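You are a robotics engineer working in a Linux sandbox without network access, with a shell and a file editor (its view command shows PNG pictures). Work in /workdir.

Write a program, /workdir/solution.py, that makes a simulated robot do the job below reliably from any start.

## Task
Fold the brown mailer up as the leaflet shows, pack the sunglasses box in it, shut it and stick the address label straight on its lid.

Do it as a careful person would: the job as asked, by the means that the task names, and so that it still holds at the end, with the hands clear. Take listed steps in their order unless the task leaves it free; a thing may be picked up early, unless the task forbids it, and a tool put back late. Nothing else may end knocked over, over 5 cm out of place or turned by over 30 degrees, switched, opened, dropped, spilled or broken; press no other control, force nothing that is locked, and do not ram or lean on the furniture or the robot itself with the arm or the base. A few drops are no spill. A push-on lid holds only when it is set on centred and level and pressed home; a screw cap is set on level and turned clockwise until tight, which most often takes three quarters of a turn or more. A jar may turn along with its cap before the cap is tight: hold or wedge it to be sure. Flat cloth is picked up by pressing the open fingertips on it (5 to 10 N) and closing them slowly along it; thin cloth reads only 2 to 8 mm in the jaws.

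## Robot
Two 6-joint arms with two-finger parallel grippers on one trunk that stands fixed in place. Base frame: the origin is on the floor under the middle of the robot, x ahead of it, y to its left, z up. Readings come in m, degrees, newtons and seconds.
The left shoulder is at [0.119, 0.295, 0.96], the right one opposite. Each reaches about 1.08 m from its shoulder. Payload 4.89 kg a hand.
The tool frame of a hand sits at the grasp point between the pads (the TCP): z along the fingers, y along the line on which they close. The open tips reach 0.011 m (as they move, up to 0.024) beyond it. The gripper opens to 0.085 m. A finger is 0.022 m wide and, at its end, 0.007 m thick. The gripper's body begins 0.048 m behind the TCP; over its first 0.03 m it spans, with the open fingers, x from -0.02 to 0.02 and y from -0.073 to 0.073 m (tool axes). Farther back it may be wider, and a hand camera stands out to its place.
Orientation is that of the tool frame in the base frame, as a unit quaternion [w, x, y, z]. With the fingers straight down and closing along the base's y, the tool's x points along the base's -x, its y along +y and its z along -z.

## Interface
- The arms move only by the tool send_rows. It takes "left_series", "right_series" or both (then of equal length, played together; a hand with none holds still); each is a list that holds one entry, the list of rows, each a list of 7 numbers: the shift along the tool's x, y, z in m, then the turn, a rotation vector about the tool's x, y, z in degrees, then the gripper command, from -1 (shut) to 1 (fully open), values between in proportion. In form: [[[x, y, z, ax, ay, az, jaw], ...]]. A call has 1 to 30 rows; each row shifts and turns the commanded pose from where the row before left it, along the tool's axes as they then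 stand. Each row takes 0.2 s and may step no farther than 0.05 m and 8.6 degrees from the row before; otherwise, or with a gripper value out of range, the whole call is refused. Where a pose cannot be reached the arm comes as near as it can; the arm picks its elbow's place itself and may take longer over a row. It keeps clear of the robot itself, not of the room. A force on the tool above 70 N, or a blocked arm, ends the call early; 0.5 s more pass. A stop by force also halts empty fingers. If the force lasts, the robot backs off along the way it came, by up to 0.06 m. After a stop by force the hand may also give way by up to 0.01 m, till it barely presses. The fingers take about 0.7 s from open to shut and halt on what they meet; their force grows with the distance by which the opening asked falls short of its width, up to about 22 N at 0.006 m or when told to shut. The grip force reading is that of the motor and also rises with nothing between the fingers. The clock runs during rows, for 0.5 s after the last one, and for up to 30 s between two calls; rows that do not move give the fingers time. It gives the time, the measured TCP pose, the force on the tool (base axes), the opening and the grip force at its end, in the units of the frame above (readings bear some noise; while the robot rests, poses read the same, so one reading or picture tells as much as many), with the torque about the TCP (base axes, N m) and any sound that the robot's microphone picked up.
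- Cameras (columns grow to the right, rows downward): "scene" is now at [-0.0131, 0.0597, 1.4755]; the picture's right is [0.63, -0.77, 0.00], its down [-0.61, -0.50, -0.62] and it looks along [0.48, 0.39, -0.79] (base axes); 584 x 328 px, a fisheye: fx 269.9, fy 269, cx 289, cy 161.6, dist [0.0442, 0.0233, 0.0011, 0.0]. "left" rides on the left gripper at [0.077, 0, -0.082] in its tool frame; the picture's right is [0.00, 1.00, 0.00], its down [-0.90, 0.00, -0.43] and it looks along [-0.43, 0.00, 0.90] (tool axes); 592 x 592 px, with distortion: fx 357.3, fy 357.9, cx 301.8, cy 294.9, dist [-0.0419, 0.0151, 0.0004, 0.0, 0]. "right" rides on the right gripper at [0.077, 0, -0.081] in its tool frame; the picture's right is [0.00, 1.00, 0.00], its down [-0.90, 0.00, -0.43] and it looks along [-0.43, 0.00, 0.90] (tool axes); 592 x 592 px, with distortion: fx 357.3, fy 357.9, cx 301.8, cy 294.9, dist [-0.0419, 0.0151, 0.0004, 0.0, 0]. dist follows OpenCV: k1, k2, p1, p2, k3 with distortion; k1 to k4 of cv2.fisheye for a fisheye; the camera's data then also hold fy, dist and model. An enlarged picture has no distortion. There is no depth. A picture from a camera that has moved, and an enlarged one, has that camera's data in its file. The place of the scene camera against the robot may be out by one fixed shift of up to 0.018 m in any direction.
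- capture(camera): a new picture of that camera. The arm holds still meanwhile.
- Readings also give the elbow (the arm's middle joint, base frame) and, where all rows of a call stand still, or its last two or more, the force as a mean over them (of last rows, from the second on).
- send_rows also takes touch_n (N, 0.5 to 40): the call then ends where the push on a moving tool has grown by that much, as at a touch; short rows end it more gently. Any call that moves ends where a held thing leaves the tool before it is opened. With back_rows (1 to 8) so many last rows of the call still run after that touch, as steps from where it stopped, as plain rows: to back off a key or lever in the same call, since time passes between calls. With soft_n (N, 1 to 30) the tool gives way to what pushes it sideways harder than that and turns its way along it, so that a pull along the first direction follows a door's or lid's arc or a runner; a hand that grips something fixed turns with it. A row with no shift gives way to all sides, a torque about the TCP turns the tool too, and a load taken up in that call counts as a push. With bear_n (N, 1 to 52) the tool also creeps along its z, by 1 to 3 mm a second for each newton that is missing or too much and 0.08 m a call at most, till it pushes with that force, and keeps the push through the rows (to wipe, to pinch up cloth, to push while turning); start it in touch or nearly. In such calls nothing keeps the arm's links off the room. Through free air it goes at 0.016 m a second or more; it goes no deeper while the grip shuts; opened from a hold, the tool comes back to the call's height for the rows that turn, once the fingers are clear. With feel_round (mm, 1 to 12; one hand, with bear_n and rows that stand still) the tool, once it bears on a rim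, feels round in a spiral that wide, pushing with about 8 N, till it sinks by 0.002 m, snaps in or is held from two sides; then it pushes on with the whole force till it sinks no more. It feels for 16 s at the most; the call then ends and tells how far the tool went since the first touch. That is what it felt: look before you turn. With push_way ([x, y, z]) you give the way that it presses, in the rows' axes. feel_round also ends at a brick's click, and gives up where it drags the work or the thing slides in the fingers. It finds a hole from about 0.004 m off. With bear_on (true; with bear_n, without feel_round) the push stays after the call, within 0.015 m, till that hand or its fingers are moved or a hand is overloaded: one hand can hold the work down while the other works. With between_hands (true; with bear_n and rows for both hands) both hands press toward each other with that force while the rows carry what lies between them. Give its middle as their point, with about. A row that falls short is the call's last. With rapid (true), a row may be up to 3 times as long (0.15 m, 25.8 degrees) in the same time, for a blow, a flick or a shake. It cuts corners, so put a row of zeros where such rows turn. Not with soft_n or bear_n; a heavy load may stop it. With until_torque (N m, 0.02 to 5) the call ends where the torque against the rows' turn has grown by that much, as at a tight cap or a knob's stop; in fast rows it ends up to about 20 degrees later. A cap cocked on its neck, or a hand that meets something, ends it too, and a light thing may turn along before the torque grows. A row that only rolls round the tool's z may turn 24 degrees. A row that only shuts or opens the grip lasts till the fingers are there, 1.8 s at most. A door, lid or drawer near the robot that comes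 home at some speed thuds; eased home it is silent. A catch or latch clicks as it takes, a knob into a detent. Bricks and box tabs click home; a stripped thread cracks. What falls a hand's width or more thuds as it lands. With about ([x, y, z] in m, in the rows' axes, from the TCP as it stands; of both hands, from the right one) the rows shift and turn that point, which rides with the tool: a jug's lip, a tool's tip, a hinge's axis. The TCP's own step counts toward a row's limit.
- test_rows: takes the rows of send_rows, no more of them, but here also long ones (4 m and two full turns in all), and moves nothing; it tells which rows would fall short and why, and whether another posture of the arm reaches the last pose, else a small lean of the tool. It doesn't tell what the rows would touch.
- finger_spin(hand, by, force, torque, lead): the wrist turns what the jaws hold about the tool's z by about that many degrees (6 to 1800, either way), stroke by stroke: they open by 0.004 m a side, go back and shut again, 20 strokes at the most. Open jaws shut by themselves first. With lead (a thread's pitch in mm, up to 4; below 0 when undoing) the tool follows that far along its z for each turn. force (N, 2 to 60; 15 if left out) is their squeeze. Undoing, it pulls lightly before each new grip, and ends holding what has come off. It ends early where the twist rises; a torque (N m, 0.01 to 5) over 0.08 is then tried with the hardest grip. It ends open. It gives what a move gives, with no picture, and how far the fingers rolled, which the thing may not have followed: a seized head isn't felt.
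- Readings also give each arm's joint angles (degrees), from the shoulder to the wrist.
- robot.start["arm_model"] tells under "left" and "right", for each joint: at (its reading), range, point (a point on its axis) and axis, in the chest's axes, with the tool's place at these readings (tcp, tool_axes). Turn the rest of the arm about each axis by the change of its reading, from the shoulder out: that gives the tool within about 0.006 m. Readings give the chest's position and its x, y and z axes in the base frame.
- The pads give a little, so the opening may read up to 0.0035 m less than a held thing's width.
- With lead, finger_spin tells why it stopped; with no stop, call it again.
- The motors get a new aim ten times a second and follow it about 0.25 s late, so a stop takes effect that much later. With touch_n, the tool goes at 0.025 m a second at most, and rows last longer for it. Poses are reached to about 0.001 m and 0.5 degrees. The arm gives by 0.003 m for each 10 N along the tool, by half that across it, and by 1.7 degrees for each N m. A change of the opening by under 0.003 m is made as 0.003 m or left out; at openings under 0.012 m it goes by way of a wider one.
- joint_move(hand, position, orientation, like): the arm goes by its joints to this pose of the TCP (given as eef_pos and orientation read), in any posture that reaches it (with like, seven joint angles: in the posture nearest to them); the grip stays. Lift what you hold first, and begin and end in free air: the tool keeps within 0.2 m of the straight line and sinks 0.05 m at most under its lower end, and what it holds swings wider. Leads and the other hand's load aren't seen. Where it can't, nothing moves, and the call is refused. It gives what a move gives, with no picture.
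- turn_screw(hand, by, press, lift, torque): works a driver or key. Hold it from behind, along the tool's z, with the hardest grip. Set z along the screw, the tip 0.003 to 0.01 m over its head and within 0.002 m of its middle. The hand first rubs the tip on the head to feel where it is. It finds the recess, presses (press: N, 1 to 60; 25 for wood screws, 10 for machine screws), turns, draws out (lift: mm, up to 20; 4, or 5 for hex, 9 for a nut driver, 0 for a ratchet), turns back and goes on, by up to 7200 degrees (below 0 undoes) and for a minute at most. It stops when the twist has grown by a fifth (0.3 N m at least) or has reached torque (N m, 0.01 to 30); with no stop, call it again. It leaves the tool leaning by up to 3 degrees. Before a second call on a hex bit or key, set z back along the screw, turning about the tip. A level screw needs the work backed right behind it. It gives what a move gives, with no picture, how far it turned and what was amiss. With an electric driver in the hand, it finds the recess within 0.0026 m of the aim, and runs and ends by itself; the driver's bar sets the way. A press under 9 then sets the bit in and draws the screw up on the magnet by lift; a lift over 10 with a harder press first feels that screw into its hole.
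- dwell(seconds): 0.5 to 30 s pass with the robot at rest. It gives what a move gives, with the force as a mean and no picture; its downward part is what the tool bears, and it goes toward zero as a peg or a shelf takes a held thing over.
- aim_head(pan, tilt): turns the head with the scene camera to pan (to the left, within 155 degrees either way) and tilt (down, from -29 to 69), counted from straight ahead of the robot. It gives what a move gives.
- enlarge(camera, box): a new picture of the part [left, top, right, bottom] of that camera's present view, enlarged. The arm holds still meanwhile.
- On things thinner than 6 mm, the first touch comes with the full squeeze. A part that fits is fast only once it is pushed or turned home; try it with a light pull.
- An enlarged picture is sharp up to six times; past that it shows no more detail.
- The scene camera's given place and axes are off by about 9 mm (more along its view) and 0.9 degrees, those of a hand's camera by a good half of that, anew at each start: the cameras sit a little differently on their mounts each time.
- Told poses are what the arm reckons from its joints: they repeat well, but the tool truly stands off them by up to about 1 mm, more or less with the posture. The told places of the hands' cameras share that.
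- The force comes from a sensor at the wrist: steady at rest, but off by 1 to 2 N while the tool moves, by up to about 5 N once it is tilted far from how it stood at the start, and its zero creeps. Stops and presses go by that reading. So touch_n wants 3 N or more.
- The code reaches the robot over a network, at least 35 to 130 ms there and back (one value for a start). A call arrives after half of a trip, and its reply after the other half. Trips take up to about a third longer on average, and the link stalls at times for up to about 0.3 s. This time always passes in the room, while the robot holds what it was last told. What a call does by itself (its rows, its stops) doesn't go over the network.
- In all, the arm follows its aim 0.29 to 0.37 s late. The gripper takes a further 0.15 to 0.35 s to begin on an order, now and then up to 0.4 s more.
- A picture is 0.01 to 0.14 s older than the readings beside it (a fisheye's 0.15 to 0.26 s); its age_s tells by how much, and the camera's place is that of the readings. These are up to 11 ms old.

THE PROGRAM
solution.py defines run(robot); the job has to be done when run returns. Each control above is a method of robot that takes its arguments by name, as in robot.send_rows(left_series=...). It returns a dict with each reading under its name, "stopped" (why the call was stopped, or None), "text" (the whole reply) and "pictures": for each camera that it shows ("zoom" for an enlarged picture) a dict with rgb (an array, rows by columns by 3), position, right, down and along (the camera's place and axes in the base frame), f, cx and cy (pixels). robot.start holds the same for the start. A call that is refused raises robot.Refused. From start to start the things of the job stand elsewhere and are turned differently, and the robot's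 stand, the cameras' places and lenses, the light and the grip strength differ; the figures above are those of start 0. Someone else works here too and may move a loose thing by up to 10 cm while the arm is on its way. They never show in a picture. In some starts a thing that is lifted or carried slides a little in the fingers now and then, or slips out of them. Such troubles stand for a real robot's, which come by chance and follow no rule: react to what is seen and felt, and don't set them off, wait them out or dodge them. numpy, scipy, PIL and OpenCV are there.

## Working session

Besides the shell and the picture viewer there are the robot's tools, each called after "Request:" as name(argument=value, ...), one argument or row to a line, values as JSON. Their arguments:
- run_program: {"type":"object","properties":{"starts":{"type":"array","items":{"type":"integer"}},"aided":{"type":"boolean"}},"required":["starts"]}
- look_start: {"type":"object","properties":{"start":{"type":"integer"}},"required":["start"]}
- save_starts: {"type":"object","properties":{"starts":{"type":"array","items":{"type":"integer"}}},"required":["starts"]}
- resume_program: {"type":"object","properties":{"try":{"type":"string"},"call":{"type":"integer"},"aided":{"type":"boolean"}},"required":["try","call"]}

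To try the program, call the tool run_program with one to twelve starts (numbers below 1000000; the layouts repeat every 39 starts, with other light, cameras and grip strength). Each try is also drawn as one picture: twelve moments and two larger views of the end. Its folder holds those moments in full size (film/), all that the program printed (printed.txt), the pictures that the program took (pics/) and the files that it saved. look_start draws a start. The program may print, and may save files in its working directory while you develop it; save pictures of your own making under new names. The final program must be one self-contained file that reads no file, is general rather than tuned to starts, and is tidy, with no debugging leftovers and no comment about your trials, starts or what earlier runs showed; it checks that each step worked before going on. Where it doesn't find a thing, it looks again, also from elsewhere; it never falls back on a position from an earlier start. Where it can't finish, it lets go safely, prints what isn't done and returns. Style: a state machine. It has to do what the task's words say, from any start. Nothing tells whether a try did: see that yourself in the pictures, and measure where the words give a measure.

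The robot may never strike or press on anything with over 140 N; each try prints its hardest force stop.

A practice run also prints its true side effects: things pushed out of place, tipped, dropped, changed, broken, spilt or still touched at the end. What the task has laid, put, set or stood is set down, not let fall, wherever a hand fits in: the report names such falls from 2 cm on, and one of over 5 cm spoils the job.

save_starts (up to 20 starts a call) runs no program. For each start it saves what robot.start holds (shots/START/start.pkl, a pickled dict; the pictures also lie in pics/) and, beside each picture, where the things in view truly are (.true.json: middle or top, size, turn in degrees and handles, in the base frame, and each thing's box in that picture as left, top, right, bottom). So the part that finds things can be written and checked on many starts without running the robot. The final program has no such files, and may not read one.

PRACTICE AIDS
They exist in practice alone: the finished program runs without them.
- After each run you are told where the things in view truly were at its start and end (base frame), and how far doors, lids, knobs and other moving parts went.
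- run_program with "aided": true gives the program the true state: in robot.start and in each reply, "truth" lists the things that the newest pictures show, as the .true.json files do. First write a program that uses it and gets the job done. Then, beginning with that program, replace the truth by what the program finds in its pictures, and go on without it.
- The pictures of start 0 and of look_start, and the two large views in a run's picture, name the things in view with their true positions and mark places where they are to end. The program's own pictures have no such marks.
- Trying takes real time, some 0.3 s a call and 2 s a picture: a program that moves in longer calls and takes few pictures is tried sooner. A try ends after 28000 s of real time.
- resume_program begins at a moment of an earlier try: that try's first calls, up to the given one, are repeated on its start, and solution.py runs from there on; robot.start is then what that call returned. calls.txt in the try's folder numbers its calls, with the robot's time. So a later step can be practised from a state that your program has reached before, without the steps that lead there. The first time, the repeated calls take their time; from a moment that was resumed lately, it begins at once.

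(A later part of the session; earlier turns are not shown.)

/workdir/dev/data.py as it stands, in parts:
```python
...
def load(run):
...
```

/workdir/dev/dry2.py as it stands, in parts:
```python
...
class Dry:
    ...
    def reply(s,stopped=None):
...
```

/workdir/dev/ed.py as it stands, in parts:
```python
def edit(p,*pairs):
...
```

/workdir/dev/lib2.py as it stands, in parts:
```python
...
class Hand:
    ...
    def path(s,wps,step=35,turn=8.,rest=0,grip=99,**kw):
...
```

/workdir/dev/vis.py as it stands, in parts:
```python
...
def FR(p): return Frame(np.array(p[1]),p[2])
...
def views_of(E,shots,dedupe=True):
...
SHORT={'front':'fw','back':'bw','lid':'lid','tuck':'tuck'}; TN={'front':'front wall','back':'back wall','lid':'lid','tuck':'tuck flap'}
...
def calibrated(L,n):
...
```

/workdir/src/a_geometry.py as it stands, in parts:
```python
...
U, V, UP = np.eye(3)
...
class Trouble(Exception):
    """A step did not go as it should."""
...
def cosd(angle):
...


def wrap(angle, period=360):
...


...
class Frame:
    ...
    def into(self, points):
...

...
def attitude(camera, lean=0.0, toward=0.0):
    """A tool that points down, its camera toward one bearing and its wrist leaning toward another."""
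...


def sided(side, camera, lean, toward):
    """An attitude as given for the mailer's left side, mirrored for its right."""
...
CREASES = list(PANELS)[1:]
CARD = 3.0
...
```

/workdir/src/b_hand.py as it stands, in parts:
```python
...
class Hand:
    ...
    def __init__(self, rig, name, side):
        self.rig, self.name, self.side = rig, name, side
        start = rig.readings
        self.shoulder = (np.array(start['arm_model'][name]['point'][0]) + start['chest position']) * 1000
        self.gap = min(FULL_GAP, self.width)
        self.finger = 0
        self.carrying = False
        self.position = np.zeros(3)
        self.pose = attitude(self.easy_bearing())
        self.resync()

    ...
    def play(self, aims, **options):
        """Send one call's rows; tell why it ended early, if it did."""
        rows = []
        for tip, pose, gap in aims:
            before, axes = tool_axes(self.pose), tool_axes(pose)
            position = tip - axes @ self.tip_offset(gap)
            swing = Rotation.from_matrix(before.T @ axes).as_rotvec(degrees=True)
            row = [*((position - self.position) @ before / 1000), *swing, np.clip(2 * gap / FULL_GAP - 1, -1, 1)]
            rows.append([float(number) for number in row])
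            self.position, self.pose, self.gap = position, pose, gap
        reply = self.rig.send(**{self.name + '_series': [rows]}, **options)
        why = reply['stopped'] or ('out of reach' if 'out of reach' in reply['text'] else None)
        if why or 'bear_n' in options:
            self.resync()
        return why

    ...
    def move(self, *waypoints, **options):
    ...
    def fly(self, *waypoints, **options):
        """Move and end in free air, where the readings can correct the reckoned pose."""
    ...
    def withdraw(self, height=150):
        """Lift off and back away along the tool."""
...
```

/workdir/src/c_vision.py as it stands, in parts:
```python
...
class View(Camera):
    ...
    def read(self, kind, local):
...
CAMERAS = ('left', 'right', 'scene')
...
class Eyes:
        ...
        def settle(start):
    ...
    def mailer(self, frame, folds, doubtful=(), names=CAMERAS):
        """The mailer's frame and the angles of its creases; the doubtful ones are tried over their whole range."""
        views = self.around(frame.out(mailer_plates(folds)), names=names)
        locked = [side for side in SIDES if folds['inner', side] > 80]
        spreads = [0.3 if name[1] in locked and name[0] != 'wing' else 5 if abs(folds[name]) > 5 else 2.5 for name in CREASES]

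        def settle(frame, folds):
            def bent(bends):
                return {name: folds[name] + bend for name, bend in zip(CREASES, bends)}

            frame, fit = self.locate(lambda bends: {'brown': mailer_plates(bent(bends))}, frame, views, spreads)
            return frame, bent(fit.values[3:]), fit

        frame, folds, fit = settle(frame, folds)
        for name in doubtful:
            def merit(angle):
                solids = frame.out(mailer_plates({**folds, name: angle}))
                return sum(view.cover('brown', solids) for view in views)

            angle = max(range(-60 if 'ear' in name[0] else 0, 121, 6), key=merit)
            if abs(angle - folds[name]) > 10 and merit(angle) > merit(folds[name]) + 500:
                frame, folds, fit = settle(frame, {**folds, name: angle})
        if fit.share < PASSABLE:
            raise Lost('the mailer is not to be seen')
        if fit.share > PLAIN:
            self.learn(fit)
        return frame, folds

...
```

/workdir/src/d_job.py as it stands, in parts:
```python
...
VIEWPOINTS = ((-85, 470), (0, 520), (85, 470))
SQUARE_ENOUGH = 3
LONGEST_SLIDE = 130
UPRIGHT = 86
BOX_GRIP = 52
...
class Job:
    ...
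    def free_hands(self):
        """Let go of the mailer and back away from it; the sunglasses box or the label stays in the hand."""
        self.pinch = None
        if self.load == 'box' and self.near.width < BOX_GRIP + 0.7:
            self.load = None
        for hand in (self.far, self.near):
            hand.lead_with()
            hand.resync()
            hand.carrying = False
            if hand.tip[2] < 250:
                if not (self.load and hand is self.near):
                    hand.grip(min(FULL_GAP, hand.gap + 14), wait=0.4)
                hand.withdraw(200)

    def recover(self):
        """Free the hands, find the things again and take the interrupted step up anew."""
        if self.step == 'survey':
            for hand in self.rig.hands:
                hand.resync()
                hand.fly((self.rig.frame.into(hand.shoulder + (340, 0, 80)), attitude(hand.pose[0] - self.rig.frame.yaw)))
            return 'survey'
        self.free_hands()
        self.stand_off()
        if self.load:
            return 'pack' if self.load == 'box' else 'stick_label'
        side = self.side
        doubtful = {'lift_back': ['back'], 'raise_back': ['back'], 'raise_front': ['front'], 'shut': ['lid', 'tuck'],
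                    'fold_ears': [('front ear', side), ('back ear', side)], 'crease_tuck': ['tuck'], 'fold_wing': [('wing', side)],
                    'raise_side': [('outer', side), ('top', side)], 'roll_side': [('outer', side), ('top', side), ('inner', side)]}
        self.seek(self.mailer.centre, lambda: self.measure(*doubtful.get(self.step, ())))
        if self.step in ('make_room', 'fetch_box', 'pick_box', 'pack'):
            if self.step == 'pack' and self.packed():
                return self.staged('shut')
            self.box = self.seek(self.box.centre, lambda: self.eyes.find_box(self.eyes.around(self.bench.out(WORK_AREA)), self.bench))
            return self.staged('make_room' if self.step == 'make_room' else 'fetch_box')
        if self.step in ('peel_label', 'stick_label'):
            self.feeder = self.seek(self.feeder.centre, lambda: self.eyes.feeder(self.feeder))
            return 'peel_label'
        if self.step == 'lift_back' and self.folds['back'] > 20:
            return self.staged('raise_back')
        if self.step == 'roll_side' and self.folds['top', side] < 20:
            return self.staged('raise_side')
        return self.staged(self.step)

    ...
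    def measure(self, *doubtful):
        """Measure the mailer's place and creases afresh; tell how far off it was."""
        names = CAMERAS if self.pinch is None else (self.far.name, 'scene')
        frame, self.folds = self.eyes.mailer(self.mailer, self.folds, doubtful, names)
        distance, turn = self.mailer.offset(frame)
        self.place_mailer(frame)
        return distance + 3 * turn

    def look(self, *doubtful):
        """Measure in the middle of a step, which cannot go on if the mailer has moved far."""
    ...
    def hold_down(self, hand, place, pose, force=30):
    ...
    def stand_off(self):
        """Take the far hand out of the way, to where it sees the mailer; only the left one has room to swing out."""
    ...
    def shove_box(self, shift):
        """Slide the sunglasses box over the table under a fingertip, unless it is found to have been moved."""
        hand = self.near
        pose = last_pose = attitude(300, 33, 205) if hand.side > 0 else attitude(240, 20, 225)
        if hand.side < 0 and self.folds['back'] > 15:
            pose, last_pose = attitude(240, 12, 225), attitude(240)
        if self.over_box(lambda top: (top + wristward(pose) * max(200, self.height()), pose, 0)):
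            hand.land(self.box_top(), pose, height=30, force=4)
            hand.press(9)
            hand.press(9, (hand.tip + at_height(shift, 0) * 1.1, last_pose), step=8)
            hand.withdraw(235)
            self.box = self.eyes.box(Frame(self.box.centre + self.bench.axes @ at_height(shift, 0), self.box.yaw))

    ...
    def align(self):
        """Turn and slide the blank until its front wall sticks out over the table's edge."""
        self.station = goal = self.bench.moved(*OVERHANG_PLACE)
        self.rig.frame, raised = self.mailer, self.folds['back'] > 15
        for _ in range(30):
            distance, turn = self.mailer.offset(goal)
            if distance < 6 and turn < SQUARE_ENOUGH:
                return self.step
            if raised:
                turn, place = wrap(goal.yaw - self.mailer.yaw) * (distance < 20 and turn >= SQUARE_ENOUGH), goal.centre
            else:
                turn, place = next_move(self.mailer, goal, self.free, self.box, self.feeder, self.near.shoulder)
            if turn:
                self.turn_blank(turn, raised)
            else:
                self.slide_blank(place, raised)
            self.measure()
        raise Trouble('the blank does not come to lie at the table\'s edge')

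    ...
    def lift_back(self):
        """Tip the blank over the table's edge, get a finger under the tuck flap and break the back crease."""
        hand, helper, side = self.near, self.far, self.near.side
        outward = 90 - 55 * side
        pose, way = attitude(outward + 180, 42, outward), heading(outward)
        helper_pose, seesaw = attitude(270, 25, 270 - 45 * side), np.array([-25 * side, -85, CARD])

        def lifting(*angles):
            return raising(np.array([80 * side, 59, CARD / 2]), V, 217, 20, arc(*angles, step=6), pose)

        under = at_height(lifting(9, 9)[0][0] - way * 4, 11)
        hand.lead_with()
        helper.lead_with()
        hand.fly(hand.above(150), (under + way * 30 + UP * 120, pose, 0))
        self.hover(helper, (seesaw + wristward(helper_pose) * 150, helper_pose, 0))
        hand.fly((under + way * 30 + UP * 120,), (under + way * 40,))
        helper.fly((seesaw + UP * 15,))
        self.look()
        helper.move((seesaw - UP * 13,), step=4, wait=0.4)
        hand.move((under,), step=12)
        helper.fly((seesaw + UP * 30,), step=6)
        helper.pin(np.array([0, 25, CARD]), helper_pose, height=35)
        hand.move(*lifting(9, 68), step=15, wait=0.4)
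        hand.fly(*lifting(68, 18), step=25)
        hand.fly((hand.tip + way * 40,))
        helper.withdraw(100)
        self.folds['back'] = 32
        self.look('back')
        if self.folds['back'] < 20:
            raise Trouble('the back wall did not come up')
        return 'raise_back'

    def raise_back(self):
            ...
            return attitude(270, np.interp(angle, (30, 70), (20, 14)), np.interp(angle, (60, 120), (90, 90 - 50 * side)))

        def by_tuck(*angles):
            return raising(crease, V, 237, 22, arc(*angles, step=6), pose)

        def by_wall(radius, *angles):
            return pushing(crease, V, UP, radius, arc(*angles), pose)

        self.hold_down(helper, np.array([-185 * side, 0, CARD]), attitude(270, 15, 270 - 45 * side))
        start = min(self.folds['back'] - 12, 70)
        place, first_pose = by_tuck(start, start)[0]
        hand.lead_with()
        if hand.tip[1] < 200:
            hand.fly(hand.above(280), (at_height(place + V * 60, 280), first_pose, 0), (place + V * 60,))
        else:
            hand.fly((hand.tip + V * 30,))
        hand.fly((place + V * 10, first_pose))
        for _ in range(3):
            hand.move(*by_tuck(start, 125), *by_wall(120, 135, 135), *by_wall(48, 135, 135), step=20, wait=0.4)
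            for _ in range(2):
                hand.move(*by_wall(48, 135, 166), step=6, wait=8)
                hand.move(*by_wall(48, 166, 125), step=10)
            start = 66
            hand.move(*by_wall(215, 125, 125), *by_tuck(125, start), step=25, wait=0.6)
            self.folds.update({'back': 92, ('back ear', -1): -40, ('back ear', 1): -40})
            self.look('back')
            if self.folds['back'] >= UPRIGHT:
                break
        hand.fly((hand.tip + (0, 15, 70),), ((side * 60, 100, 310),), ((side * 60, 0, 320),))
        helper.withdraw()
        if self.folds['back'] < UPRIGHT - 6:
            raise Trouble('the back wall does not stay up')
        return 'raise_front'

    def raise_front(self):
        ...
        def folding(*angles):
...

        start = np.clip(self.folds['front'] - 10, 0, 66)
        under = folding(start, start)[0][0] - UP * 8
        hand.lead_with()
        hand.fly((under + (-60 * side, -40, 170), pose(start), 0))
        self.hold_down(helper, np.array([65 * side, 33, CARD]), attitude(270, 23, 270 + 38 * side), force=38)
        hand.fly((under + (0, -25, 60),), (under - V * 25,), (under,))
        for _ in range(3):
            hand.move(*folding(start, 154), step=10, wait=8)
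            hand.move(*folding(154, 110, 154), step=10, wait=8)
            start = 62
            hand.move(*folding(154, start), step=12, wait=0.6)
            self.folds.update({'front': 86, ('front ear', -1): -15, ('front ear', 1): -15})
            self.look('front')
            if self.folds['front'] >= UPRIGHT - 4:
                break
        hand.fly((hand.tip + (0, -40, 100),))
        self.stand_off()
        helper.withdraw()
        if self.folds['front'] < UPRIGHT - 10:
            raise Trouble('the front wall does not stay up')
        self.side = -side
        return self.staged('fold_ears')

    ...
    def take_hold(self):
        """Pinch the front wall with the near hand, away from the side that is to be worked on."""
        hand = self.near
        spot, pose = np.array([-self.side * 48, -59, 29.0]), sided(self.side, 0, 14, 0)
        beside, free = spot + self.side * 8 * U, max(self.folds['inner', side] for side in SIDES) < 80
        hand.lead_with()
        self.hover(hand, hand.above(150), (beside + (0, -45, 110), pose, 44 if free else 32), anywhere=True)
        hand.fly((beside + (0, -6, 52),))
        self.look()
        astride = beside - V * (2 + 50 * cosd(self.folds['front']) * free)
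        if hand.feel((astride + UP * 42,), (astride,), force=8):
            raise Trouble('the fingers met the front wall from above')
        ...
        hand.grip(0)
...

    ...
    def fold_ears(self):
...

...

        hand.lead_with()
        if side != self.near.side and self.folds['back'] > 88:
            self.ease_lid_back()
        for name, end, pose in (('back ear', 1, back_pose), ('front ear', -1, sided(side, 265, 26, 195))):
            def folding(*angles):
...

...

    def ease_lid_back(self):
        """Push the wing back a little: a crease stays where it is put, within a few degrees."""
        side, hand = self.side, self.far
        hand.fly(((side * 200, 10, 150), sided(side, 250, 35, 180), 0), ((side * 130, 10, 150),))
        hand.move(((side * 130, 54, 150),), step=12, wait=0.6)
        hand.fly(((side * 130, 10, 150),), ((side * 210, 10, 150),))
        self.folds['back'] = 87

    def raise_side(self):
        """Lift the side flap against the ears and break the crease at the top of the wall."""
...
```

```bash
cd /workdir && cat dev/dry2.py && sed -n 1,140p dev/dry.py && cat dev/ed.py dev/build.py
```

```text
"""offline dry run of src/: python dev/dry2.py [layouts]"""
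import sys,os,pickle,numpy as np
sys.path.insert(0,'/workdir/dev'); import card; from dry import body,dbox; from kin import Arm; from layouts import tb,truth
from scipy.spatial.transform import Rotation as Rot
from scipy.spatial.distance import cdist
W='/workdir/'
g={}
for f in ('src/a_geometry.py','src/b_hand.py','src/c_vision.py','src/d_job.py'): exec(compile(open(W+f).read(),f,'exec'),g)
Frame=g['Frame']; block=g['block']; import cv2
class Eyes:
    def __init__(s,rig): s.rig=rig; s.T={t['name']:Frame(np.array(t['centre'])*1000,t['yaw']) for t in rig.readings['truth'] if 'yaw' in t and 'centre' in t}
    def around(s,*a,**k): return []
    def find_blank(s): return s.T['brown mailer']
    def calibrate(s,v,f): return f
    def bench(s,v,f): return s.rig.robot.T.moved(747,-166)
    def find_box(s,*a): return s.rig.robot.job.box or s.T['sunglasses box']
    def find_feeder(s,*a): return s.T['address label']
    def mailer(s,f,folds,*a): return f,folds
    def box(s,f): return f
    feeder=box
    def posed(s,name,kind,solids,place,axes,*a,**k): return place,axes
    def shows(s,*a): return 1
class FreeMap(g['FreeMap']):
    def __init__(F,bench,views,known):
        F.bench=bench; T=bench.moved(-747,166); c=np.zeros((200,240),np.uint8)
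        for P in (T.out(block((-500,-135,0),(30,420,1))[0,0]),T.out(block((0,290,0),(900,600,1))[0,0])): cv2.fillPoly(c,[F.cell_of(P).astype(np.int32)],1)
        F.cells=c==0
g['Eyes']=Eyes; g['FreeMap']=FreeMap
KEY={'front':'fw','back':'bw','lid':'lid','tuck':'tuck'}
for s_,k in((-1,'l'),(1,'r')):
    for a,b in(('front ear','fe'),('back ear','be'),('outer','ow'),('top','wt'),('inner','iw'),('wing','wing')): KEY[a,s_]=k+b
SKIP={'lift_back':'all','raise_back':'bw lid tuck Nwing Fwing','raise_front':'fw','fold_ears':'Sbe Sfe Swing','raise_side':'Sow Swt Siw','roll_side':'Sow Swt Siw Sbe Sfe','crease_tuck':'tuck','fold_wing':'Swing','shut':'lid tuck lwing rwing','align':'all','rub_label':'lid'}
class Dry:
    class Refused(Exception): pass
    def __init__(s,n):
        s.start=dict(pickle.load(open(f'{W}shots/{n}/start.pkl','rb'))); o,y=tb[n]; s.T=Frame(o*1000,y); s.start['truth']=list(truth(n).values())
        s.pose={}; s.g={}; s.B={}
        for h in('left','right'):
            w,x,y,z=s.start[h+'_orientation']; s.pose[h]=np.array(s.start[h+'_eef_pos']),Rot.from_quat([x,y,z,w]).as_matrix(); s.g[h]=85; s.B[h]=body(h,*s.pose[h],85)
        s.n=s.t=0; s.out=[]; s.A=None
    def reply(s,stopped=None):
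        r=dict(stopped=stopped,text='heard: click, click',time=s.t)
        for h,(p,R) in s.pose.items():
            x,y,z,w=Rot.from_matrix(R).as_quat(); r.update({h+'_eef_pos':p,h+'_orientation':[w,x,y,z],h+'_gripper_width':(53.7 if abs(s.g[h]-52)<.1 and s.state in('pack','pick_box') else max(s.g[h],3))/1000,h+'_ft_force':[0,0,0],h+'_finger_force':5})
        return r
    def send_rows(s,**kw):
        s.n+=1; worst={}; stop=None; J=s.job
        def note(k,v,lim):
            if v<lim: worst[k]=min(v,worst.get(k,1e9))
        h='left' if 'left_series' in kw else 'right'; rows=kw[h+'_series'][0]; assert len(rows)<=30
        A={KEY[k]:v for k,v in J.folds.items()}; lr=lambda k:'l' if k<0 else 'r'
        skip=SKIP.get(s.state,'').replace('S',lr(J.side)).replace('N','l').replace('F','r').split()
        P=[(n,card.points(n,A)) for n in card.PAN if n not in skip and not(n=='base' or n[1:] in('ow','wt','iw') and abs(A.get(n[0]+'ow',0))<5)]
        cp=np.vstack([p for n,p in P]); cn=sum([[n]*len(p) for n,p in P],[]); M=J.mailer; c,Mr=M.centre,M.axes
        held=J.near.carrying and J.pinch is not None and h==J.near.name
        if held and not s.held: p,R=s.pose[h]; s.held=(R.T@(c-p*1000),R.T@Mr)
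        if not held: s.held=None
        z0=None
        for r in rows:
            s.t+=.2; p,R=s.pose[h]; assert np.linalg.norm(r[:3])<=.05 and np.linalg.norm(r[3:6])<=8.6,(s.state,r)
            same=not any(abs(x)>1e-9 for x in r[:6]) and abs((r[6]+1)*42.5-s.g[h])<.01
            p,R=p+R@r[:3],R@Rot.from_rotvec(r[3:6],degrees=True).as_matrix(); s.g[h]=(r[6]+1)*42.5; s.pose[h]=p,R
            if same: continue
            s.B[h]=X,k,Q=body(h,p,R,s.g[h])
            for nm,lim in(('reach',8),('elbow',3),('shoulder',4),('roll',5),('wrist',15)): note(nm,Q[nm],lim)
            Y=s.B['left' if h=='right' else 'right'][0]
            note('arms',(cdist(X[:,:3],Y[:,:3])-X[:,3:]-Y[:,3]).min(),30)
            note('slab',dbox(np.vstack([X[:k],X[k+14:-3]]),(-200,-520,0),(170,520,800)),40)
            note('self',(cdist(X[:k,:3],X[k:k+26,:3])-X[k:k+26,3]).min(),25)
            T=np.c_[s.T.into(X[:,:3]),X[:,3]]; OB=[('board',(-500,-135,0),(30,200,12),5),('brow',(-400,-80,0),(24,-60,21),5),('grips',(-400,-12,0),(8,12,40),5),('shields',(-400,58,0),(6,88,53),8),('temples',(-200,120,0),(10,190,145),15),('wall',(735,-2000,-700),(900,900,2000),20)]
            for nm,lo,hi,lim in OB+[('table',(-500,-166,-30),(747,420,0),-1)]: note(nm,dbox(T,lo,hi),lim)
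            T2=T.copy(); T2[:,1]-=.33*np.clip(T[:,2],0,215); note('leaflet',dbox(T2,(130,290,0),(480,330,215)),15)
            def things(X,pre=''):
                if J.feeder: note(pre+'feeder',dbox(np.c_[J.feeder.into(X[:,:3]),X[:,3]],(-57,-50 if s.state!='peel_label' else -20,0),(57,86,76 if s.state!='peel_label' else 74)),10 if s.state!='peel_label' else 1)
                if J.box and s.state not in('pack','fetch_box','make_room','pick_box') and J.box.offset(M)[0]>30: note(pre+'teal',dbox(np.c_[J.box.into(X[:,:3]),X[:,3]],(-78,-27,0),(78,27,36)),10)
            things(X)
            if s.state=='pack' and J.near.carrying and h==J.near.name:
                Z=(p*1000+np.array([(x,y,z) for x in np.linspace(-78,78,14) for y in(-27,27) for z in(8,42)])@R.T); note('TEAL/card',cdist(Z,cp@Mr.T+c).min()-1.5,5); note('TEAL/feeder',dbox(np.c_[J.feeder.into(Z),np.zeros(len(Z))],(-57,-50,0),(57,86,76)),10)
            if held:
                c=p*1000+R@s.held[0]; Mr=R@s.held[1]; Pw=np.vstack([card.points(n,A)[::3] for n in card.PAN])@Mr.T+c; Z=np.c_[Pw,np.zeros(len(Pw))]; things(Z,'card-')
                for nm,lo,hi in (('board',(-500,-135,0),(30,200,12)),('leaflet',(130,290,0),(480,330,215))): note('card-'+nm,dbox(np.c_[s.T.into(Pw),Z[:,3]],lo,hi),8)
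                note('card-other',(cdist(Pw,Y[:,:3])-Y[:,3]).min(),30)
            if 'all' not in skip and not held:
                Pw=cp@Mr.T+c
                for part,(dd,j) in card.clear((Pw-p*1000)@R,s.g[h]).items():
                    if not(J.pinch is not None and h==J.near.name or s.where().startswith(('take_hold','let_go'))) or cn[j]!='fw': note(part+'/'+cn[j],dd,1 if part in('pad','back') else 5)
                note('arm/card',(cdist(Pw[::3],X[k:,:3])-X[k:,3]).min(),15)
            if 'touch_n' in kw and s.where().startswith(('shove','hold_down','slide','lift_back','roll')) and r is rows[-3]: stop='force changed by'; break
        s.t+=.6
        if worst: s.out.append((s.where()+h[0],worst))
        return s.reply(stop)
    def where(s):
        f=sys._getframe(1)
        while 'd_job' not in f.f_code.co_filename: f=f.f_back
        return '%s:%d'%(f.f_code.co_name,f.f_lineno)+('<'+s.state[:7] if f.f_code.co_name!=s.state else '')+' '
res={}
for n in map(int,sys.argv[1:] or (2,31,8,4,3,22,35,11,17,27)):
    d=Dry(n); d.held=None; d.job=J=g['Job'](d); d.state='survey'; moves=[]
    tb_,sb=J.turn_blank,J.slide_blank
    J.turn_blank=lambda t,r:(moves.append('%.0f'%t),tb_(t,r)); J.slide_blank=lambda p,r:(moves.append(str(J.bench.into(p)[:2].round())),sb(p,r))
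    while d.state!='done':
        if d.state not in g['STAGING'].values(): J.step=d.state
        try: d.state=getattr(J,d.state)()
        except g['Trouble'] as e: print(n,d.state,e); break
    print(n,'calls',d.n,'time %.0f'%d.t,' '.join(moves),'skew',[round(x) for x in J.near.pose])
    for k,w in d.out:
        for a,v in w.items(): e=res.setdefault(k,{}).setdefault(a,{}); e[n]=min(v,e.get(n,1e9))
for k,w in sorted(res.items(),key=lambda k:int(k[0].split(':')[1].split('<')[0].split()[0])): print(k,'; '.join('%s %.0f(%s)'%(a,min(e.values()),','.join(map(str,sorted(e,key=e.get)[:2]))+'+'*(len(e)>2)) for a,e in w.items()))
"""offline dry run: python dev/dry.py '<body>' [layouts]  -> worst reach / clearances per call"""
import sys,os,re,pickle,numpy as np
sys.path.insert(0,'/workdir/dev'); from kin import Arm; import card
from scipy.spatial.transform import Rotation as Rot
from scipy.spatial.distance import cdist
os.chdir('/tmp')
tb=pickle.load(open('/workdir/dev/tb.pkl','rb'))
def tipz(g): return -32.6+np.sqrt(57.2**2-(g/2-5.5)**2)
def box(x,y,b,n=3):
    return np.array([(i,j,-k) for i in np.linspace(*x,n) for j in np.linspace(*y,n) for k in np.linspace(*b,n)])
FIX=np.vstack([box((-58,-30),(-20,20),(83,125)),box((65,100),(-14,14),(83,120)),box((20,65),(-12,12),(100,120)),box((-21,21),(-44,44),(48,100),4)]+[[(38*np.cos(a),38*np.sin(a),-b) for a in np.arange(0,6.28,.5) for b in (100,120,140)]])
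def grip(g):
    t=tipz(g); P=[FIX]; k=g/85
    for b,y,x in ((-t,g/2+7,11),(-t+7,g/2+13.5,11),(-t+37,g/2+20,11),(25+10*k,30+48*k,15),(45,48+30*k,18),(65,66+12*k,18),(80+15*k,55+23*k,21)):
        P.append([(i*x,j*y,-b) for i in(-1,0,1) for j in(-1,1)])
    P.append([(i*11,j*g/2,t-d) for i in(-1,1) for j in(-1,1) for d in(0,18,37)])
    return np.vstack(P)
def seg(a,b,r,n=6): return np.c_[np.linspace(a,b,n),np.full(n,r)]
def body(h,p,R,g):
    p=p*1000; z=R[:,2]; W=p-242*z; sg=1 if h=='left' else -1; S0=np.array([60,420*sg,960.]); D=W-S0
    a=np.arctan2(D[1],D[0])+sg*np.arcsin(min(1,133/np.hypot(*D[:2]))); rad=np.array([np.cos(a),np.sin(a),0]); lat=-sg*np.array([-np.sin(a),np.cos(a),0])
    d=np.cross(lat,z)*sg; sw=np.linalg.norm(d); d=-d/sw; W1=W+99.7*d; x,y=(W1-S0)@rad,(W1-S0)[2]; L=np.hypot(x,y)
    Lc=np.clip(L,40,816.9); el=180-np.degrees(np.arccos((425**2+392**2-Lc**2)/2/425/392)); sh=np.arctan2(y,x)+np.arccos((425**2+Lc**2-392**2)/2/425/Lc)
    E=S0+425*(rad*np.cos(sh)+np.array([0,0,np.sin(sh)]))+6*lat; F=W1-127*lat
    roll=np.degrees(np.arctan2(np.cross(d,R[:,0])@z,d@R[:,0])); G=p+grip(g)@R.T
    C=np.vstack([seg(S0+138*lat,E+131*lat,60,10),seg(E+150*lat,E-10*lat,60,4),seg(E,F,42,12),seg(F-20*lat,W1,42),seg(W1+20*d,W,42),seg(W-20*z,W+100*z,42),seg(S0-[0,0,100],S0+[0,0,10],62,3)])
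    return np.vstack([np.c_[G,np.zeros(len(G))],C]),len(G),dict(reach=817-L,elbow=164-el,shoulder=95+90-np.degrees(sh),roll=175-abs(roll),wrist=np.degrees(np.arcsin(min(sw,1))))
def dbox(X,lo,hi):
    d=np.maximum(np.array(lo)-X[:,:3],X[:,:3]-np.array(hi)); return (np.linalg.norm(np.maximum(d,0),axis=1)+np.minimum(d.max(1),0)-X[:,3]).min()
class Dry:
    class Refused(Exception): pass
    def __init__(s,n):
        s.start=dict(pickle.load(open(f'/workdir/shots/{n}/start.pkl','rb'))); o,y=tb[n]; a=np.radians(y)
        s.TR=Rot.from_euler('z',a).as_matrix(); s.To=np.array([o[0]*1000,o[1]*1000,740]); s.arm={h:Arm(h) for h in('left','right')}
        s.q={h:np.array(s.start[h+'_joint angles'])[[0,1,3,4,5,6]] for h in s.arm}; s.g={h:85. for h in s.arm}
        s.pose={h:s.arm[h].fk(s.q[h])[:2] for h in s.arm}; s.n=0; s.score=(99,''); s.m=[277,-132,0]; s.yaw=y; s.out=[]; s.t=0; s.lid=False
        s.B={h:body(h,*s.pose[h],85) for h in s.arm}; s.start=s.reply()
    def reply(s,stopped=None):
        c=(s.To+s.TR@s.m)/1000; r=dict(stopped=stopped,text='',time=s.t,truth=[dict(name='brown mailer',centre=c,yaw=s.yaw)])
        r['pictures']={'scene':dict(position=np.array([0,0,1.5]),right=[0,-1,0],down=[-1,0,0],along=[0,0,-1],dist=[0,0],cx=0,cy=0,f=100,rgb=np.zeros((300,500,3)))}
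        for h,(p,R) in s.pose.items():
            x,y,z,w=Rot.from_matrix(R).as_quat(); r.update({h+'_eef_pos':p,h+'_orientation':[w,x,y,z],h+'_gripper_width':s.g[h]/1000,h+'_ft_force':[0,0,0],h+'_ft_torque':[0,0,0]})
        return r
    held=None
    def place(s,G):
        if isinstance(G,str):
            p,R=s.pose[G]; s.held=(G,R.T@(s.To+s.TR@s.m-p*1000),R.T@Rot.from_euler('z',s.yaw,degrees=True).as_matrix()); return
        s.m=list((G.c-s.To)@s.TR); s.yaw=G.yaw; s.held=None
    A=None; skip=()
    def set(s,skip='',**A):
        s.A={**(s.A or {}),**A}; P=[(n,card.points(n,s.A)) for n in card.PAN if n not in skip.split() and not(n=='base' or n[1:] in('ow','wt','iw') and not s.A.get(n[0]+'ow'))]
        s.cp=np.vstack([p for n,p in P]); s.cn=sum([[n]*len(p) for n,p in P],[])
    def capture(s,**k): s.n+=1; return s.reply()
    enlarge=dwell=aim_head=capture
    def send_rows(s,**kw):
        s.n+=1; worst={}; stop=None
        def note(k,v,lim):
            s.score=min(s.score,(v-lim,k))
            if v<lim: worst[k]=min(v,worst.get(k,1e9))
        hs=[h for h in s.arm if h+'_series' in kw]
        for i in range(len(kw[hs[0]+'_series'][0])):
            s.t+=.2
            for h in hs:
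                r=kw[h+'_series'][0][i]; p,R=s.pose[h]; assert np.linalg.norm(r[:3])<=.05 and np.linalg.norm(r[3:6])<=8.6,(s.n,r)
                p,R=p+R@r[:3],R@Rot.from_rotvec(r[3:6],degrees=True).as_matrix(); s.g[h]=(r[6]+1)*42.5; s.pose[h]=p,R
                s.B[h]=X,k,J=body(h,p,R,s.g[h])
                for nm,lim in(('reach',8),('elbow',3),('shoulder',4),('roll',5),('wrist',15)): note(nm,J[nm],lim)
                Y=s.B['left' if h=='right' else 'right'][0]
                note('arms',(cdist(X[:,:3],Y[:,:3])-X[:,3:]-Y[:,3]).min(),35)
                note('slab',dbox(np.vstack([X[:k],X[k+14:-3]]),(-200,-520,0),(170,520,800)),40)
                note('self',(cdist(X[:k,:3],X[k:k+26,:3])-X[k:k+26,3]).min(),25)
                T=np.c_[(X[:,:3]-s.To)@s.TR,X[:,3]]
                for nm,lo,hi,lim in (('table',(-500,-162,-40),(730,420,0),-1),('board',(-500,-135,0),(30,200,12),5),('parts',(-400,-100,0),(10,200,55),10),('temples',(-200,120,0),(10,190,145),15),('label',(480,10,0),(720,260,78),10),('teal',(520,-155,0),(730,110,36),4),('wall',(728,-2000,-700),(900,900,2000),20)): note(nm,dbox(T,lo,hi),lim)
                T2=T.copy(); T2[:,1]-=.33*np.clip(T[:,2],0,215); note('leaflet',dbox(T2,(130,290,0),(480,330,215)),15)
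                if s.held and s.held[0]==h:
                    s.m=list((p*1000+R@s.held[1]-s.To)@s.TR); Q=R@s.held[2]; s.yaw=np.degrees(np.arctan2(Q[1,0],Q[0,0]))
                    if s.A is not None:
                        Pw=np.vstack([card.poly(n,s.A) for n in card.PAN])@Q.T+s.To+s.TR@s.m; Tc=np.c_[(Pw-s.To)@s.TR,np.zeros(len(Pw))]
                        for nm,lo,hi in (('board',(-500,-135,0),(30,200,12)),('label',(480,10,0),(720,260,78)),('teal',(500,-155,0),(730,110,36)),('leaflet',(130,290,0),(480,330,215))): note('card-'+nm,dbox(Tc,lo,hi),10)
                        note('card-other',(cdist(Pw,Y[:,:3])-Y[:,3]).min(),30)
                if s.A is not None:
                    c=s.To+s.TR@s.m; Mr=Rot.from_euler('z',s.yaw,degrees=True).as_matrix(); Pw=s.cp@Mr.T+c
                    for part,(dd,j) in card.clear((Pw-p*1000)@R,s.g[h]).items(): note(part+'/'+s.cn[j],dd,2 if part in('pad','back') else 7)
                    D=cdist(Pw[::3],X[k:,:3])-X[k:,3]; note('arm/card',D.min(),15)
                if 'touch_n' in kw and T[:k,2].min()<3.5: stop='touch'
            if stop: break
        s.t+=.6
        if worst:
            f=sys._getframe(1)
            while f.f_code.co_name in('send','path','fly','air','to','still','pin','draw','park'): f=f.f_back
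            s.out.append(('%s:%d'%(f.f_code.co_name,f.f_lineno-s.line0)+hs[0][0],worst))
        return s.reply(stop)
if __name__=='__main__':
    lib=''.join(open('/workdir/dev/'+f).read() for f in('lib2.py','tbl.py')); src=lib+open('/workdir/dev/steps.py').read(); Dry.line0=lib.count('\n')
    res={}
    for n in map(int,sys.argv[2:] or (2,31,8,4,22,35,11,17)):
        g={}; exec(src,g); g['d']=d=Dry(n); g['c']=g['Ctx'](d); g['c'].L.park(); g['c'].R.park(); d.out=[]; g['c'].T=g['Frame'](d.To,d.yaw); exec(sys.argv[1],g)
        for k,w in d.out:
            for a,v in w.items(): e=res.setdefault(k,{}).setdefault(a,{}); e[n]=min(v,e.get(n,1e9))
    print('calls',d.n,'time %.0f'%d.t)
    for k,w in res.items(): print(k,'; '.join('%s %.0f(%s)'%(a,min(e.values()),','.join(map(str,sorted(e,key=e.get)[:3]))+'+'*(len(e)>3)) for a,e in w.items()))
def edit(p,*pairs):
    s=open('/workdir/'+p).read()
    for a,b in pairs:
        assert s.count(a)==1,(a,s.count(a)); s=s.replace(a,b)
    open('/workdir/'+p,'w').write(s)
"""python dev/build.py final | fake|real [run-folder state-file-prefix] [stop=STATE] [extra=FILE]"""
import sys,glob,base64,re,os
os.chdir('/workdir'); a=[x for x in sys.argv[1:] if '=' not in x]; o=dict(x.split('=') for x in sys.argv[1:] if '=' in x)
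eyes=['dev/tbl2.py','dev/fake_eyes.py'] if a[0]=='fake' else ['src/c_vision.py']
src=''.join(open(f).read() for f in ['src/a_geometry.py','src/b_hand.py',*eyes,'src/d_job.py'])
if a[0]!='final':
    if 'extra' in o: src+=open(o['extra']).read()
    names=re.findall(r'    def (\w+)\(self\):',src[src.index('class Job'):]); names=[n for n in dict.fromkeys(names) if f"'{n}'" in src]
    h=open('dev/hook.py').read().replace('RESUME = None','STATES = %r\nRESUME = None'%names)
    if len(a)>1:
        f,=glob.glob(f'runs/{a[1]}*/state_{a[2]}*.pkl'); n,st=re.search(r'state_(\d+)_(\w+)\.pkl',f).groups()
        h=h.replace('RESUME = None','RESUME = %r'%((int(n),o.get('state',st),base64.b64encode(open(f,'rb').read()).decode()),)); print('resume',f.split('/')[1],int(n),st)
    if 'stop' in o: h=h.replace('STOP_AT = None','STOP_AT = %r'%o['stop'])
    src+=h
open('solution.py','w').write(src); compile(src,'solution.py','exec')
```

```bash
cd /workdir && cat > /tmp/e1.py <<'E'
import sys; sys.path.insert(0,'/workdir/dev'); from ed import edit
edit('src/d_job.py',
("""SQUARE_ENOUGH = 3
""","""SQUARE_ENOUGH = 3
RAISED = 13
"""),
("""                if not (self.load and hand is self.near):
""","""                if hand.width > 1 and not (self.load and hand is self.near):
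"""),
("self.folds['back'] > 20:","self.folds['back'] > RAISED:"),
("if hand.side < 0 and self.folds['back'] > 15:","if hand.side < 0 and self.folds['back'] > RAISED:"),
("self.mailer, self.folds['back'] > 15","self.mailer, self.folds['back'] > RAISED"),
("""        self.folds['back'] = 32
        self.look('back')
        if self.folds['back'] < 20:""","""        self.folds['back'] = 24
        self.look('back')
        if self.folds['back'] < RAISED:"""),
("""        self.hold_down(helper, np.array([-185 * side, 0, CARD]), attitude(270, 15, 270 - 45 * side))
""","""        self.hold_down(helper, np.array([-203 * side, 0, CARD]), attitude(270, 16, 270 - 48 * side))
"""),
("""            self.folds.update({'back': 92, ('back ear', -1): -40, ('back ear', 1): -40})
""","""            self.folds.update({'back': 96, ('back ear', -1): -40, ('back ear', 1): -40})
"""),
("""        hand.fly((hand.tip + (0, 15, 70),), ((side * 60, 100, 310),), ((side * 60, 0, 320),))
        helper.withdraw()
        if self.folds['back'] < UPRIGHT - 6:
            raise Trouble('the back wall does not stay up')
""","""        before_lid = min(0, 237 * cosd(self.folds['back']) + 25)
        hand.fly((hand.tip + (0, 15, 70),), ((side * 30, 100, 290),), ((side * 30, before_lid, 275), attitude(270, 10, 270)))
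        if self.folds['back'] > UPRIGHT + 3:
            hand.move(((side * 30, before_lid, 215),), ((side * 30, 58, 215),), step=15, wait=0.6)
            hand.fly(((side * 30, -15, 215),), ((side * 60, -20, 275),))
            self.folds['back'] = 88
        helper.withdraw()
        self.look('back')
        if not UPRIGHT - 6 < self.folds['back'] < UPRIGHT + 7:
            raise Trouble('the back wall does not stay upright')
"""),
("""            self.folds.update({'front': 86, ('front ear', -1): -15, ('front ear', 1): -15})
            self.look('front')
            if self.folds['front'] >= UPRIGHT - 4:
                break
        hand.fly((hand.tip + (0, -40, 100),))
        self.stand_off()
        helper.withdraw()
        if self.folds['front'] < UPRIGHT - 10:
""","""XXX"""),
("""        for _ in range(3):
            hand.move(*folding(start, 154), step=10, wait=8)
            hand.move(*folding(154, 110, 154), step=10, wait=8)
            start = 62
            hand.move(*folding(154, start), step=12, wait=0.6)
XXX""","""        hand.move(*folding(start, 154), step=10, wait=8)
        hand.move(*folding(154, 110, 154), step=10, wait=8)
        hand.move(*folding(154, 62), step=12, wait=0.6)
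        hand.fly((hand.tip + (0, -40, 100),))
        helper.withdraw()
        self.folds.update({'front': 80, ('front ear', -1): -12, ('front ear', 1): -12})
        self.look('front')
        self.stand_off()
        if self.folds['front'] < 68:
"""),
("""        astride = beside - V * (2 + 50 * cosd(self.folds['front']) * free)
""","""        astride = beside - V * (8 if free else 2)
"""),
("""        if side != self.near.side and self.folds['back'] > 88:
            self.ease_lid_back()
""",""),
('''    def ease_lid_back(self):
        """Push the wing back a little: a crease stays where it is put, within a few degrees."""
        side, hand = self.side, self.far
        hand.fly(((side * 200, 10, 150), sided(side, 250, 35, 180), 0), ((side * 130, 10, 150),))
        hand.move(((side * 130, 54, 150),), step=12, wait=0.6)
        hand.fly(((side * 130, 10, 150),), ((side * 210, 10, 150),))
        self.folds['back'] = 87

''',''),
("""        names = CAMERAS if self.pinch is None else (self.far.name, 'scene')
""","""        names = [hand.name for hand in self.rig.hands if not hand.pinning] + ['scene']
"""),
)
edit('src/b_hand.py',
("""        self.carrying = False
        self.position = np.zeros(3)""","""        self.carrying = self.pinning = False
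        self.position = np.zeros(3)"""),
("""        why = reply['stopped'] or""","""        self.pinning = 'bear_on' in options
        why = reply['stopped'] or"""),
)
E
python /tmp/e1.py && grep -n "self.pinch" src/d_job.py && for o in 55 35 25; do sed -i "s/outward = 90 - [0-9]* \* side/outward = 90 - $o * side/" src/d_job.py; echo "== $o"; python dev/dry2.py 2 31 8 4 22 35 11 17 | grep -E "^(lift_back|raise_back|raise_front|hold_down.*raise)"; done
```

```text
91:        self.pinch = self.load = self.skew = None
117:        self.pinch = None
490:        self.pinch, self.folds['front'] = pose, 90
498:        self.pinch = None
505:        spot, pose, camera = hand.tip, self.pinch, hand.pose[0]
682:        if self.pinch is None:
== 55
hold_down:217<raise_f r table -2(31,4+)
hold_down:217<raise_b r wall 15(17,22)
hold_down:217<raise_f l table -2(35,22+)
lift_back:386 l table -3(2,4+)
lift_back:386 r table -3(22,35+)
raise_back:418 r wall 20(8)
raise_back:437 r wall 8(17,22)
raise_front:456 r wall 13(17,22)
raise_front:458 l slab 36(31,2)
== 35
hold_down:217<raise_f r table -2(2,8+)
hold_down:217<raise_b r wall 15(17,22)
hold_down:217<raise_f l table -2(22,17+)
lift_back:378 r reach -24(8,4)
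lift_back:380 r leaflet -3(31,4+); reach -20(8,4)
lift_back:384 r leaflet 3(31,4+); reach -8(8,4)
lift_back:386 l table -3(2,4+)
lift_back:386 r table -3(22,35+)
lift_back:389 r reach -14(8,4)
raise_back:418 r reach -44(8,4+); leaflet -8(4,31+)
raise_back:418 l leaflet 11(22,17+)
raise_back:419 r leaflet 2(2,4+); reach -35(8,4)
raise_back:419 l leaflet 8(17,22+)
raise_back:437 r wall 8(17,22)
raise_front:456 r wall 13(17,22)
raise_front:458 l slab 36(31,2)
== 25
hold_down:217<raise_f r table -2(8,31+)
hold_down:217<raise_b r wall 15(17,22)
hold_down:217<raise_f l table -2(22,35+)
lift_back:378 r reach -47(8,4+)
lift_back:380 r leaflet -23(31,4+); reach -44(8,4+)
lift_back:380 l leaflet -14(22,35+)
lift_back:384 r leaflet -15(31,4+); reach -31(8,4)
lift_back:384 l leaflet -10(17,22+)
lift_back:386 l table -3(2,4+)
lift_back:386 r table -3(22,35+)
lift_back:387 r leaflet 8(31,4+); reach -9(8,4)
lift_back:387 l leaflet 9(17,22+)
lift_back:388 r reach -4(8,4)
lift_back:389 r leaflet 0(2,31+); reach -39(8,4)
lift_back:389 l leaflet 3(17,11+)
raise_back:418 r reach -68(8,4+); leaflet -21(31,2+)
raise_back:418 l leaflet -19(17,11+)
raise_back:419 r reach -56(8,4+); leaflet -9(31,2+)
raise_back:419 l leaflet -9(17,11+)
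raise_back:437 r wall 8(17,22)
raise_front:456 r wall 13(17,22)
raise_front:458 l slab 36(31,2)
```

```bash
cd /workdir && for c in "55 50" "55 55" "48 52"; do set -- $c; sed -i "s/outward = 90 - [0-9]* \* side/outward = 90 - $1 * side/; s/attitude(outward + 180, [0-9]*, outward), heading/attitude(outward + 180, $2, outward), heading/" src/d_job.py; echo "== $c"; python dev/dry2.py 2 31 8 4 3 22 35 11 17 | grep -E "^(lift_back|raise_back)"; done
```

```text
== 55 50
lift_back:378 r wall 13(3,8+)
lift_back:380 r wall 5(3,8+); feeder 9(8)
lift_back:384 r wall 13(3,8+)
lift_back:386 l table -3(2,4+)
lift_back:386 r table -3(22,35+)
lift_back:389 r wall 3(3,8+)
raise_back:418 r wall 2(3,8+); reach -10(4,3+)
raise_back:419 r wall 17(3,8+); reach -4(4,3+)
raise_back:437 r wall 8(17,22)
== 55 55
lift_back:378 r wall 3(8,3+); reach -2(4,3+)
lift_back:380 r wall -5(3,8+); feeder 6(2,8); reach 1(4)
lift_back:384 r wall 3(8,3+)
lift_back:384 l temples 14(35,11)
lift_back:386 l table -3(2,4+)
lift_back:386 r table -3(22,35+)
lift_back:387 r wall 16(3,8+)
lift_back:388 r wall 16(3,8+)
lift_back:389 r wall -8(3,8+); feeder 9(2); reach 6(4)
raise_back:418 r wall -8(8,3+); reach -24(4,3+)
raise_back:419 r wall 7(3,8+); reach -17(4,3+)
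raise_back:437 r wall 8(17,22)
== 48 52
lift_back:378 r reach -17(4,3+)
lift_back:380 r wall 17(8,3+); reach -15(4,8+)
lift_back:384 r reach -5(4,3+)
lift_back:386 l table -3(2,4+)
lift_back:386 r table -3(22,35+)
lift_back:389 r wall 14(8,3+); reach -10(4,3+)
raise_back:418 r wall 14(8,3+); reach -40(4,8+)
raise_back:419 r leaflet 10(31,2+); reach -31(4,8+)
raise_back:437 r wall 8(17,22)
```

```bash
cd /workdir && cat > /tmp/e1.py <<'E'
import sys; sys.path.insert(0,'/workdir/dev'); from ed import edit
edit('src/d_job.py',
("outward = 90 - 48 * side","outward = 90 - 55 * side"),
("attitude(outward + 180, 52, outward), heading","attitude(outward + 180, 49 - 3 * side, outward), heading"),
("""        helper.fly((seesaw + UP * 30,), step=6)
""","""        helper.move((seesaw + UP * 7,), step=2)
        helper.fly((seesaw + UP * 30,))
"""),
("""        frame, self.folds = self.eyes.mailer(self.mailer, self.folds, doubtful, names)
        distance, turn""","""        frame, found = self.eyes.mailer(self.mailer, self.folds, doubtful, names)
        self.folds.update({name: found[name] for name in doubtful})
        distance, turn"""),
("""            angle = max(range(-60 if 'ear' in name[0] else 0, 121, 6), key=merit)
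""",None) if 0 else ("RAISED = 13\n","RAISED = 13\n"),
)
edit('src/c_vision.py',
("""            angle = max(range(-60 if 'ear' in name[0] else 0, 121, 6), key=merit)
            if abs(angle - folds[name]) > 10 and merit(angle) > merit(folds[name]) + 500:
                frame, folds, fit = settle(frame, {**folds, name: angle})
""","""            angle = max(range(-60 if 'ear' in name[0] else 0, {'back': 130, 'front': 82}.get(name, 97), 6), key=merit)
            if abs(angle - folds[name]) > 10 and merit(angle) > merit(folds[name]) + 500:
                other = settle(frame, {**folds, name: angle})
                if other[2].share > fit.share - 0.02:
                    frame, folds, fit = other
"""))
E
python /tmp/e1.py; python dev/dry2.py 2 31 8 4 3 22 35 11 17 | grep -E "^(lift_back|raise_back|[0-9])"
cat > dev/replay2.py <<'E'
"""python dev/replay2.py RUN [calls..]: replay mailer looks with nominal folds; shows doubtful scans"""
exec(open('/workdir/dev/vis.py').read())
run=sys.argv[1]; n=int(run.split('start')[1]); L=load(run); E,_,M=calibrated(L,n); B=None
for l in L:
    if l['kind']!='mailer': continue
    if len(sys.argv)>2 and str(l['call']) not in sys.argv[2:]: continue
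    a=l['args']; doubt=[tuple(x) if isinstance(x,list) else x for x in (a[2] if len(a)>2 else [])]
    V_=views_of(E,l['shots']); V_=[v for v in V_ if len(a)<4 or v.name in a[3]]
    if not V_: continue
    E.around=lambda *a,**k:V_; E.shares=[]; f0={k:a[1].get(k,0) for k in CREASES}
    try: F,f=E.mailer(FR(a[0]),f0,doubt)
    except Lost: print(l['call'],'LOST',E.shares); continue
    B=FR(l['bench']); print(l['call'],l['where'].split('<')[-1].split(':')[0],B.into(F.centre)[:2],round(wrap(F.yaw-B.yaw),1),E.shares,''.join(v.name[0] for v in V_),' '.join('%s%.0f(%.0f)%s'%(SHORT[k],f[k],f0[k],'*'*(k in doubt)) for k in CREASES if abs(f[k]-f0[k])>3.5 or k in doubt))
E
python dev/replay2.py 045_start42
```

```text
2 calls 234 time 670 -4 [-464.   35.] skew [201, 0, 0]
31 calls 240 time 688 [-471.   39.] -10 [-464.   35.] skew [205, 0, 0]
8 calls 246 time 698 [-454.   48.] 10 [-464.   35.] skew [203, 0, 0]
4 calls 240 time 686 -12 [-464.   35.] skew [195, 0, 0]
3 calls 266 time 750 -25 [-409.   72.] -30 [-408.   50.] -25 [-429.   54.] -35 [-464.   35.] skew [203, 0, 0]
22 calls 264 time 746 [-408.   82.] -30 [-405.   91.] -35 [-446.   68.] -35 [-464.   35.] skew [177, 0, 0]
35 calls 236 time 675 6 [-464.   35.] skew [171, 0, 0]
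11 calls 238 time 682 [-464.   35.] [-464.   35.] skew [174, 0, 0]
17 calls 268 time 750 [-405.   46.] -15 [-421.   57.] -24 [-476.   46.] -24 [-464.   35.] skew [181, 0, 0]
lift_back:381 r wall 14(8,3+)
lift_back:388 l table -3(2,8+)
lift_back:388 r table -3(35,22+)
lift_back:391 r wall 11(8,3+)
raise_back:420 r wall 11(8,3+); reach 1(4)
raise_back:421 r reach 7(4)
raise_back:439 r wall 8(17,22)
24 hover [-363.7  192.6] 113.5 [0.97] lrs 
30 align [-368.7  224.5] 91.1 [0.96] lrs 
34 hover [-368.9  224.4] 91.1 [0.97] lrs 
41 align [-359.6  257.7] 64.3 [0.98] lrs 
45 hover [-359.2  258.2] 64.3 [0.97] lrs 
54 align [-398.8   47.5] 62.6 [0.97] lrs 
58 hover [-398.8   47.3] 62.6 [0.97] lrs 
65 align [-384.7   73.7] 34.4 [0.97] lrs 
69 hover [-384.5   74. ] 34.5 [0.97] lrs 
77 align [-423.4   63.2] 33.8 [0.97] lrs 
81 hover [-423.5   62.8] 33.7 [0.93] lrs 
87 align [-388.3   68.8] 1.3 [0.97] lrs 
91 hover [-387.9   68.7] 1.3 [0.95] lrs 
99 align [-473.8   38.2] 0.1 [0.92] lrs 
104 hover [-474.4   37.4] 0.1 [0.95] lrs 
109 look [-474.2   37.7] 0.2 [0.91] lrs 
122 look [-474.1   35.5] 0.8 [0.9] lrs bw25(32)*
126 hover [-473.7   35.3] 0.8 [0.91] lrs 
132 look [-473.4   35.7] 0.7 [0.89] lrs 
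146 look [-472.5   33.5] 0.0 [0.92] lrs bw100(92)*
153 hover [-473.    33.4] 0.1 [0.92] lrs 
159 look [-473.4   33.4] 0.1 [0.82, 0.82] lrs 
170 seek [-470.8   39.5] -2.1 [0.69, 0.69, 0.95] lrs fw74(-2)*
175 hover [-471.4   39.7] -2.2 [0.97] lrs 
181 look [-471.6   39.4] -2.2 [0.9] lrs 
190 look [-471.7   41.8] -2.9 [0.92] lrs fw91(89)* lfe-34(-18) rfe-31(-18)
197 hover [-470.7   41.1] -2.7 [0.95] lrs fw95(105) lfe-37(-41)
201 look [-471.    41.1] -2.7 [0.94] lrs 
208 look [-484.   100.6] 42.1 [0.96] ls 
214 look [-484.1  100.5] 42.3 [0.96] ls 
221 look [-484.8   99.9] 42.3 [0.89] ls 
227 look [-484.8   99.9] 42.3 [0.96] ls lfe90(90)* lbe90(90)*
230 look [-484.6  101.2] 42.3 [0.96] ls 
236 look [-484.6  101.8] 42.3 [0.94] ls low48(48)*
244 look [-484.1   98.8] 42.3 [0.88] ls bw84(90) low90(90)*
252 look [-485.3  100.1] 42.4 [0.97] ls rbe-41(-45)
259 look [-485.1  101.8] 42.1 [0.97] ls lwing90(92)*
267 hover [-484.   101.1] 42.3 [0.96] lrs 
271 look [-483.7  100.9] 42.1 [0.97] lrs 
279 look [-484.9  101.2] -138.2 [0.91] ls rfe-37(-33)
282 look [-486.4  102. ] -137.9 [0.92] ls 
289 look [-485.9  101.9] -138.1 [0.82, 0.82] ls 
295 look [-485.8  101.7] -138.3 [0.94] ls rfe90(90)* rbe90(90)*
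298 look [-486.5  101.3] -138.1 [0.93] ls 
304 look [-486.3  102.1] -137.9 [0.89] ls row49(48)*
312 look [-487.7  100.8] -138.1 [0.89] ls row90(90)*
320 look [-486.8  101.3] -138.0 [0.93] ls tuck1(0)*
328 look [-487.1  100.6] -138.4 [0.93] ls tuck49(50)*
331 look [-487.  101.] -138.3 [0.9] ls 
338 look [-486.3  101. ] -138.0 [0.92] ls rwing93(92)*
348 look [-445.4  162.4] 24.7 [0.96] lrs 
378 hover [-447.   163.6] 25.0 [0.92] lrs 
388 pack [-444.7  159.8] 25.1 [0.98] lrs lwing90(84)
395 hover [-444.7  159.4] 25.0 [0.96] lrs 
401 look [-444.7  160.4] 25.0 [0.97] lrs 
417 shut [-442.5  160.5] 24.3 [0.98] lrs lid89(91)*
435 hover [-441.3  157.2] 24.2 [0.93] lrs fw95(90)
441 look [-441.8  159.2] 24.0 [0.86] lrs fw91(95)
452 hover [-441.1  157. ] 23.3 [0.99] lrs 
474 look [-441.3  157.6] 23.3 [0.99] lrs 
```

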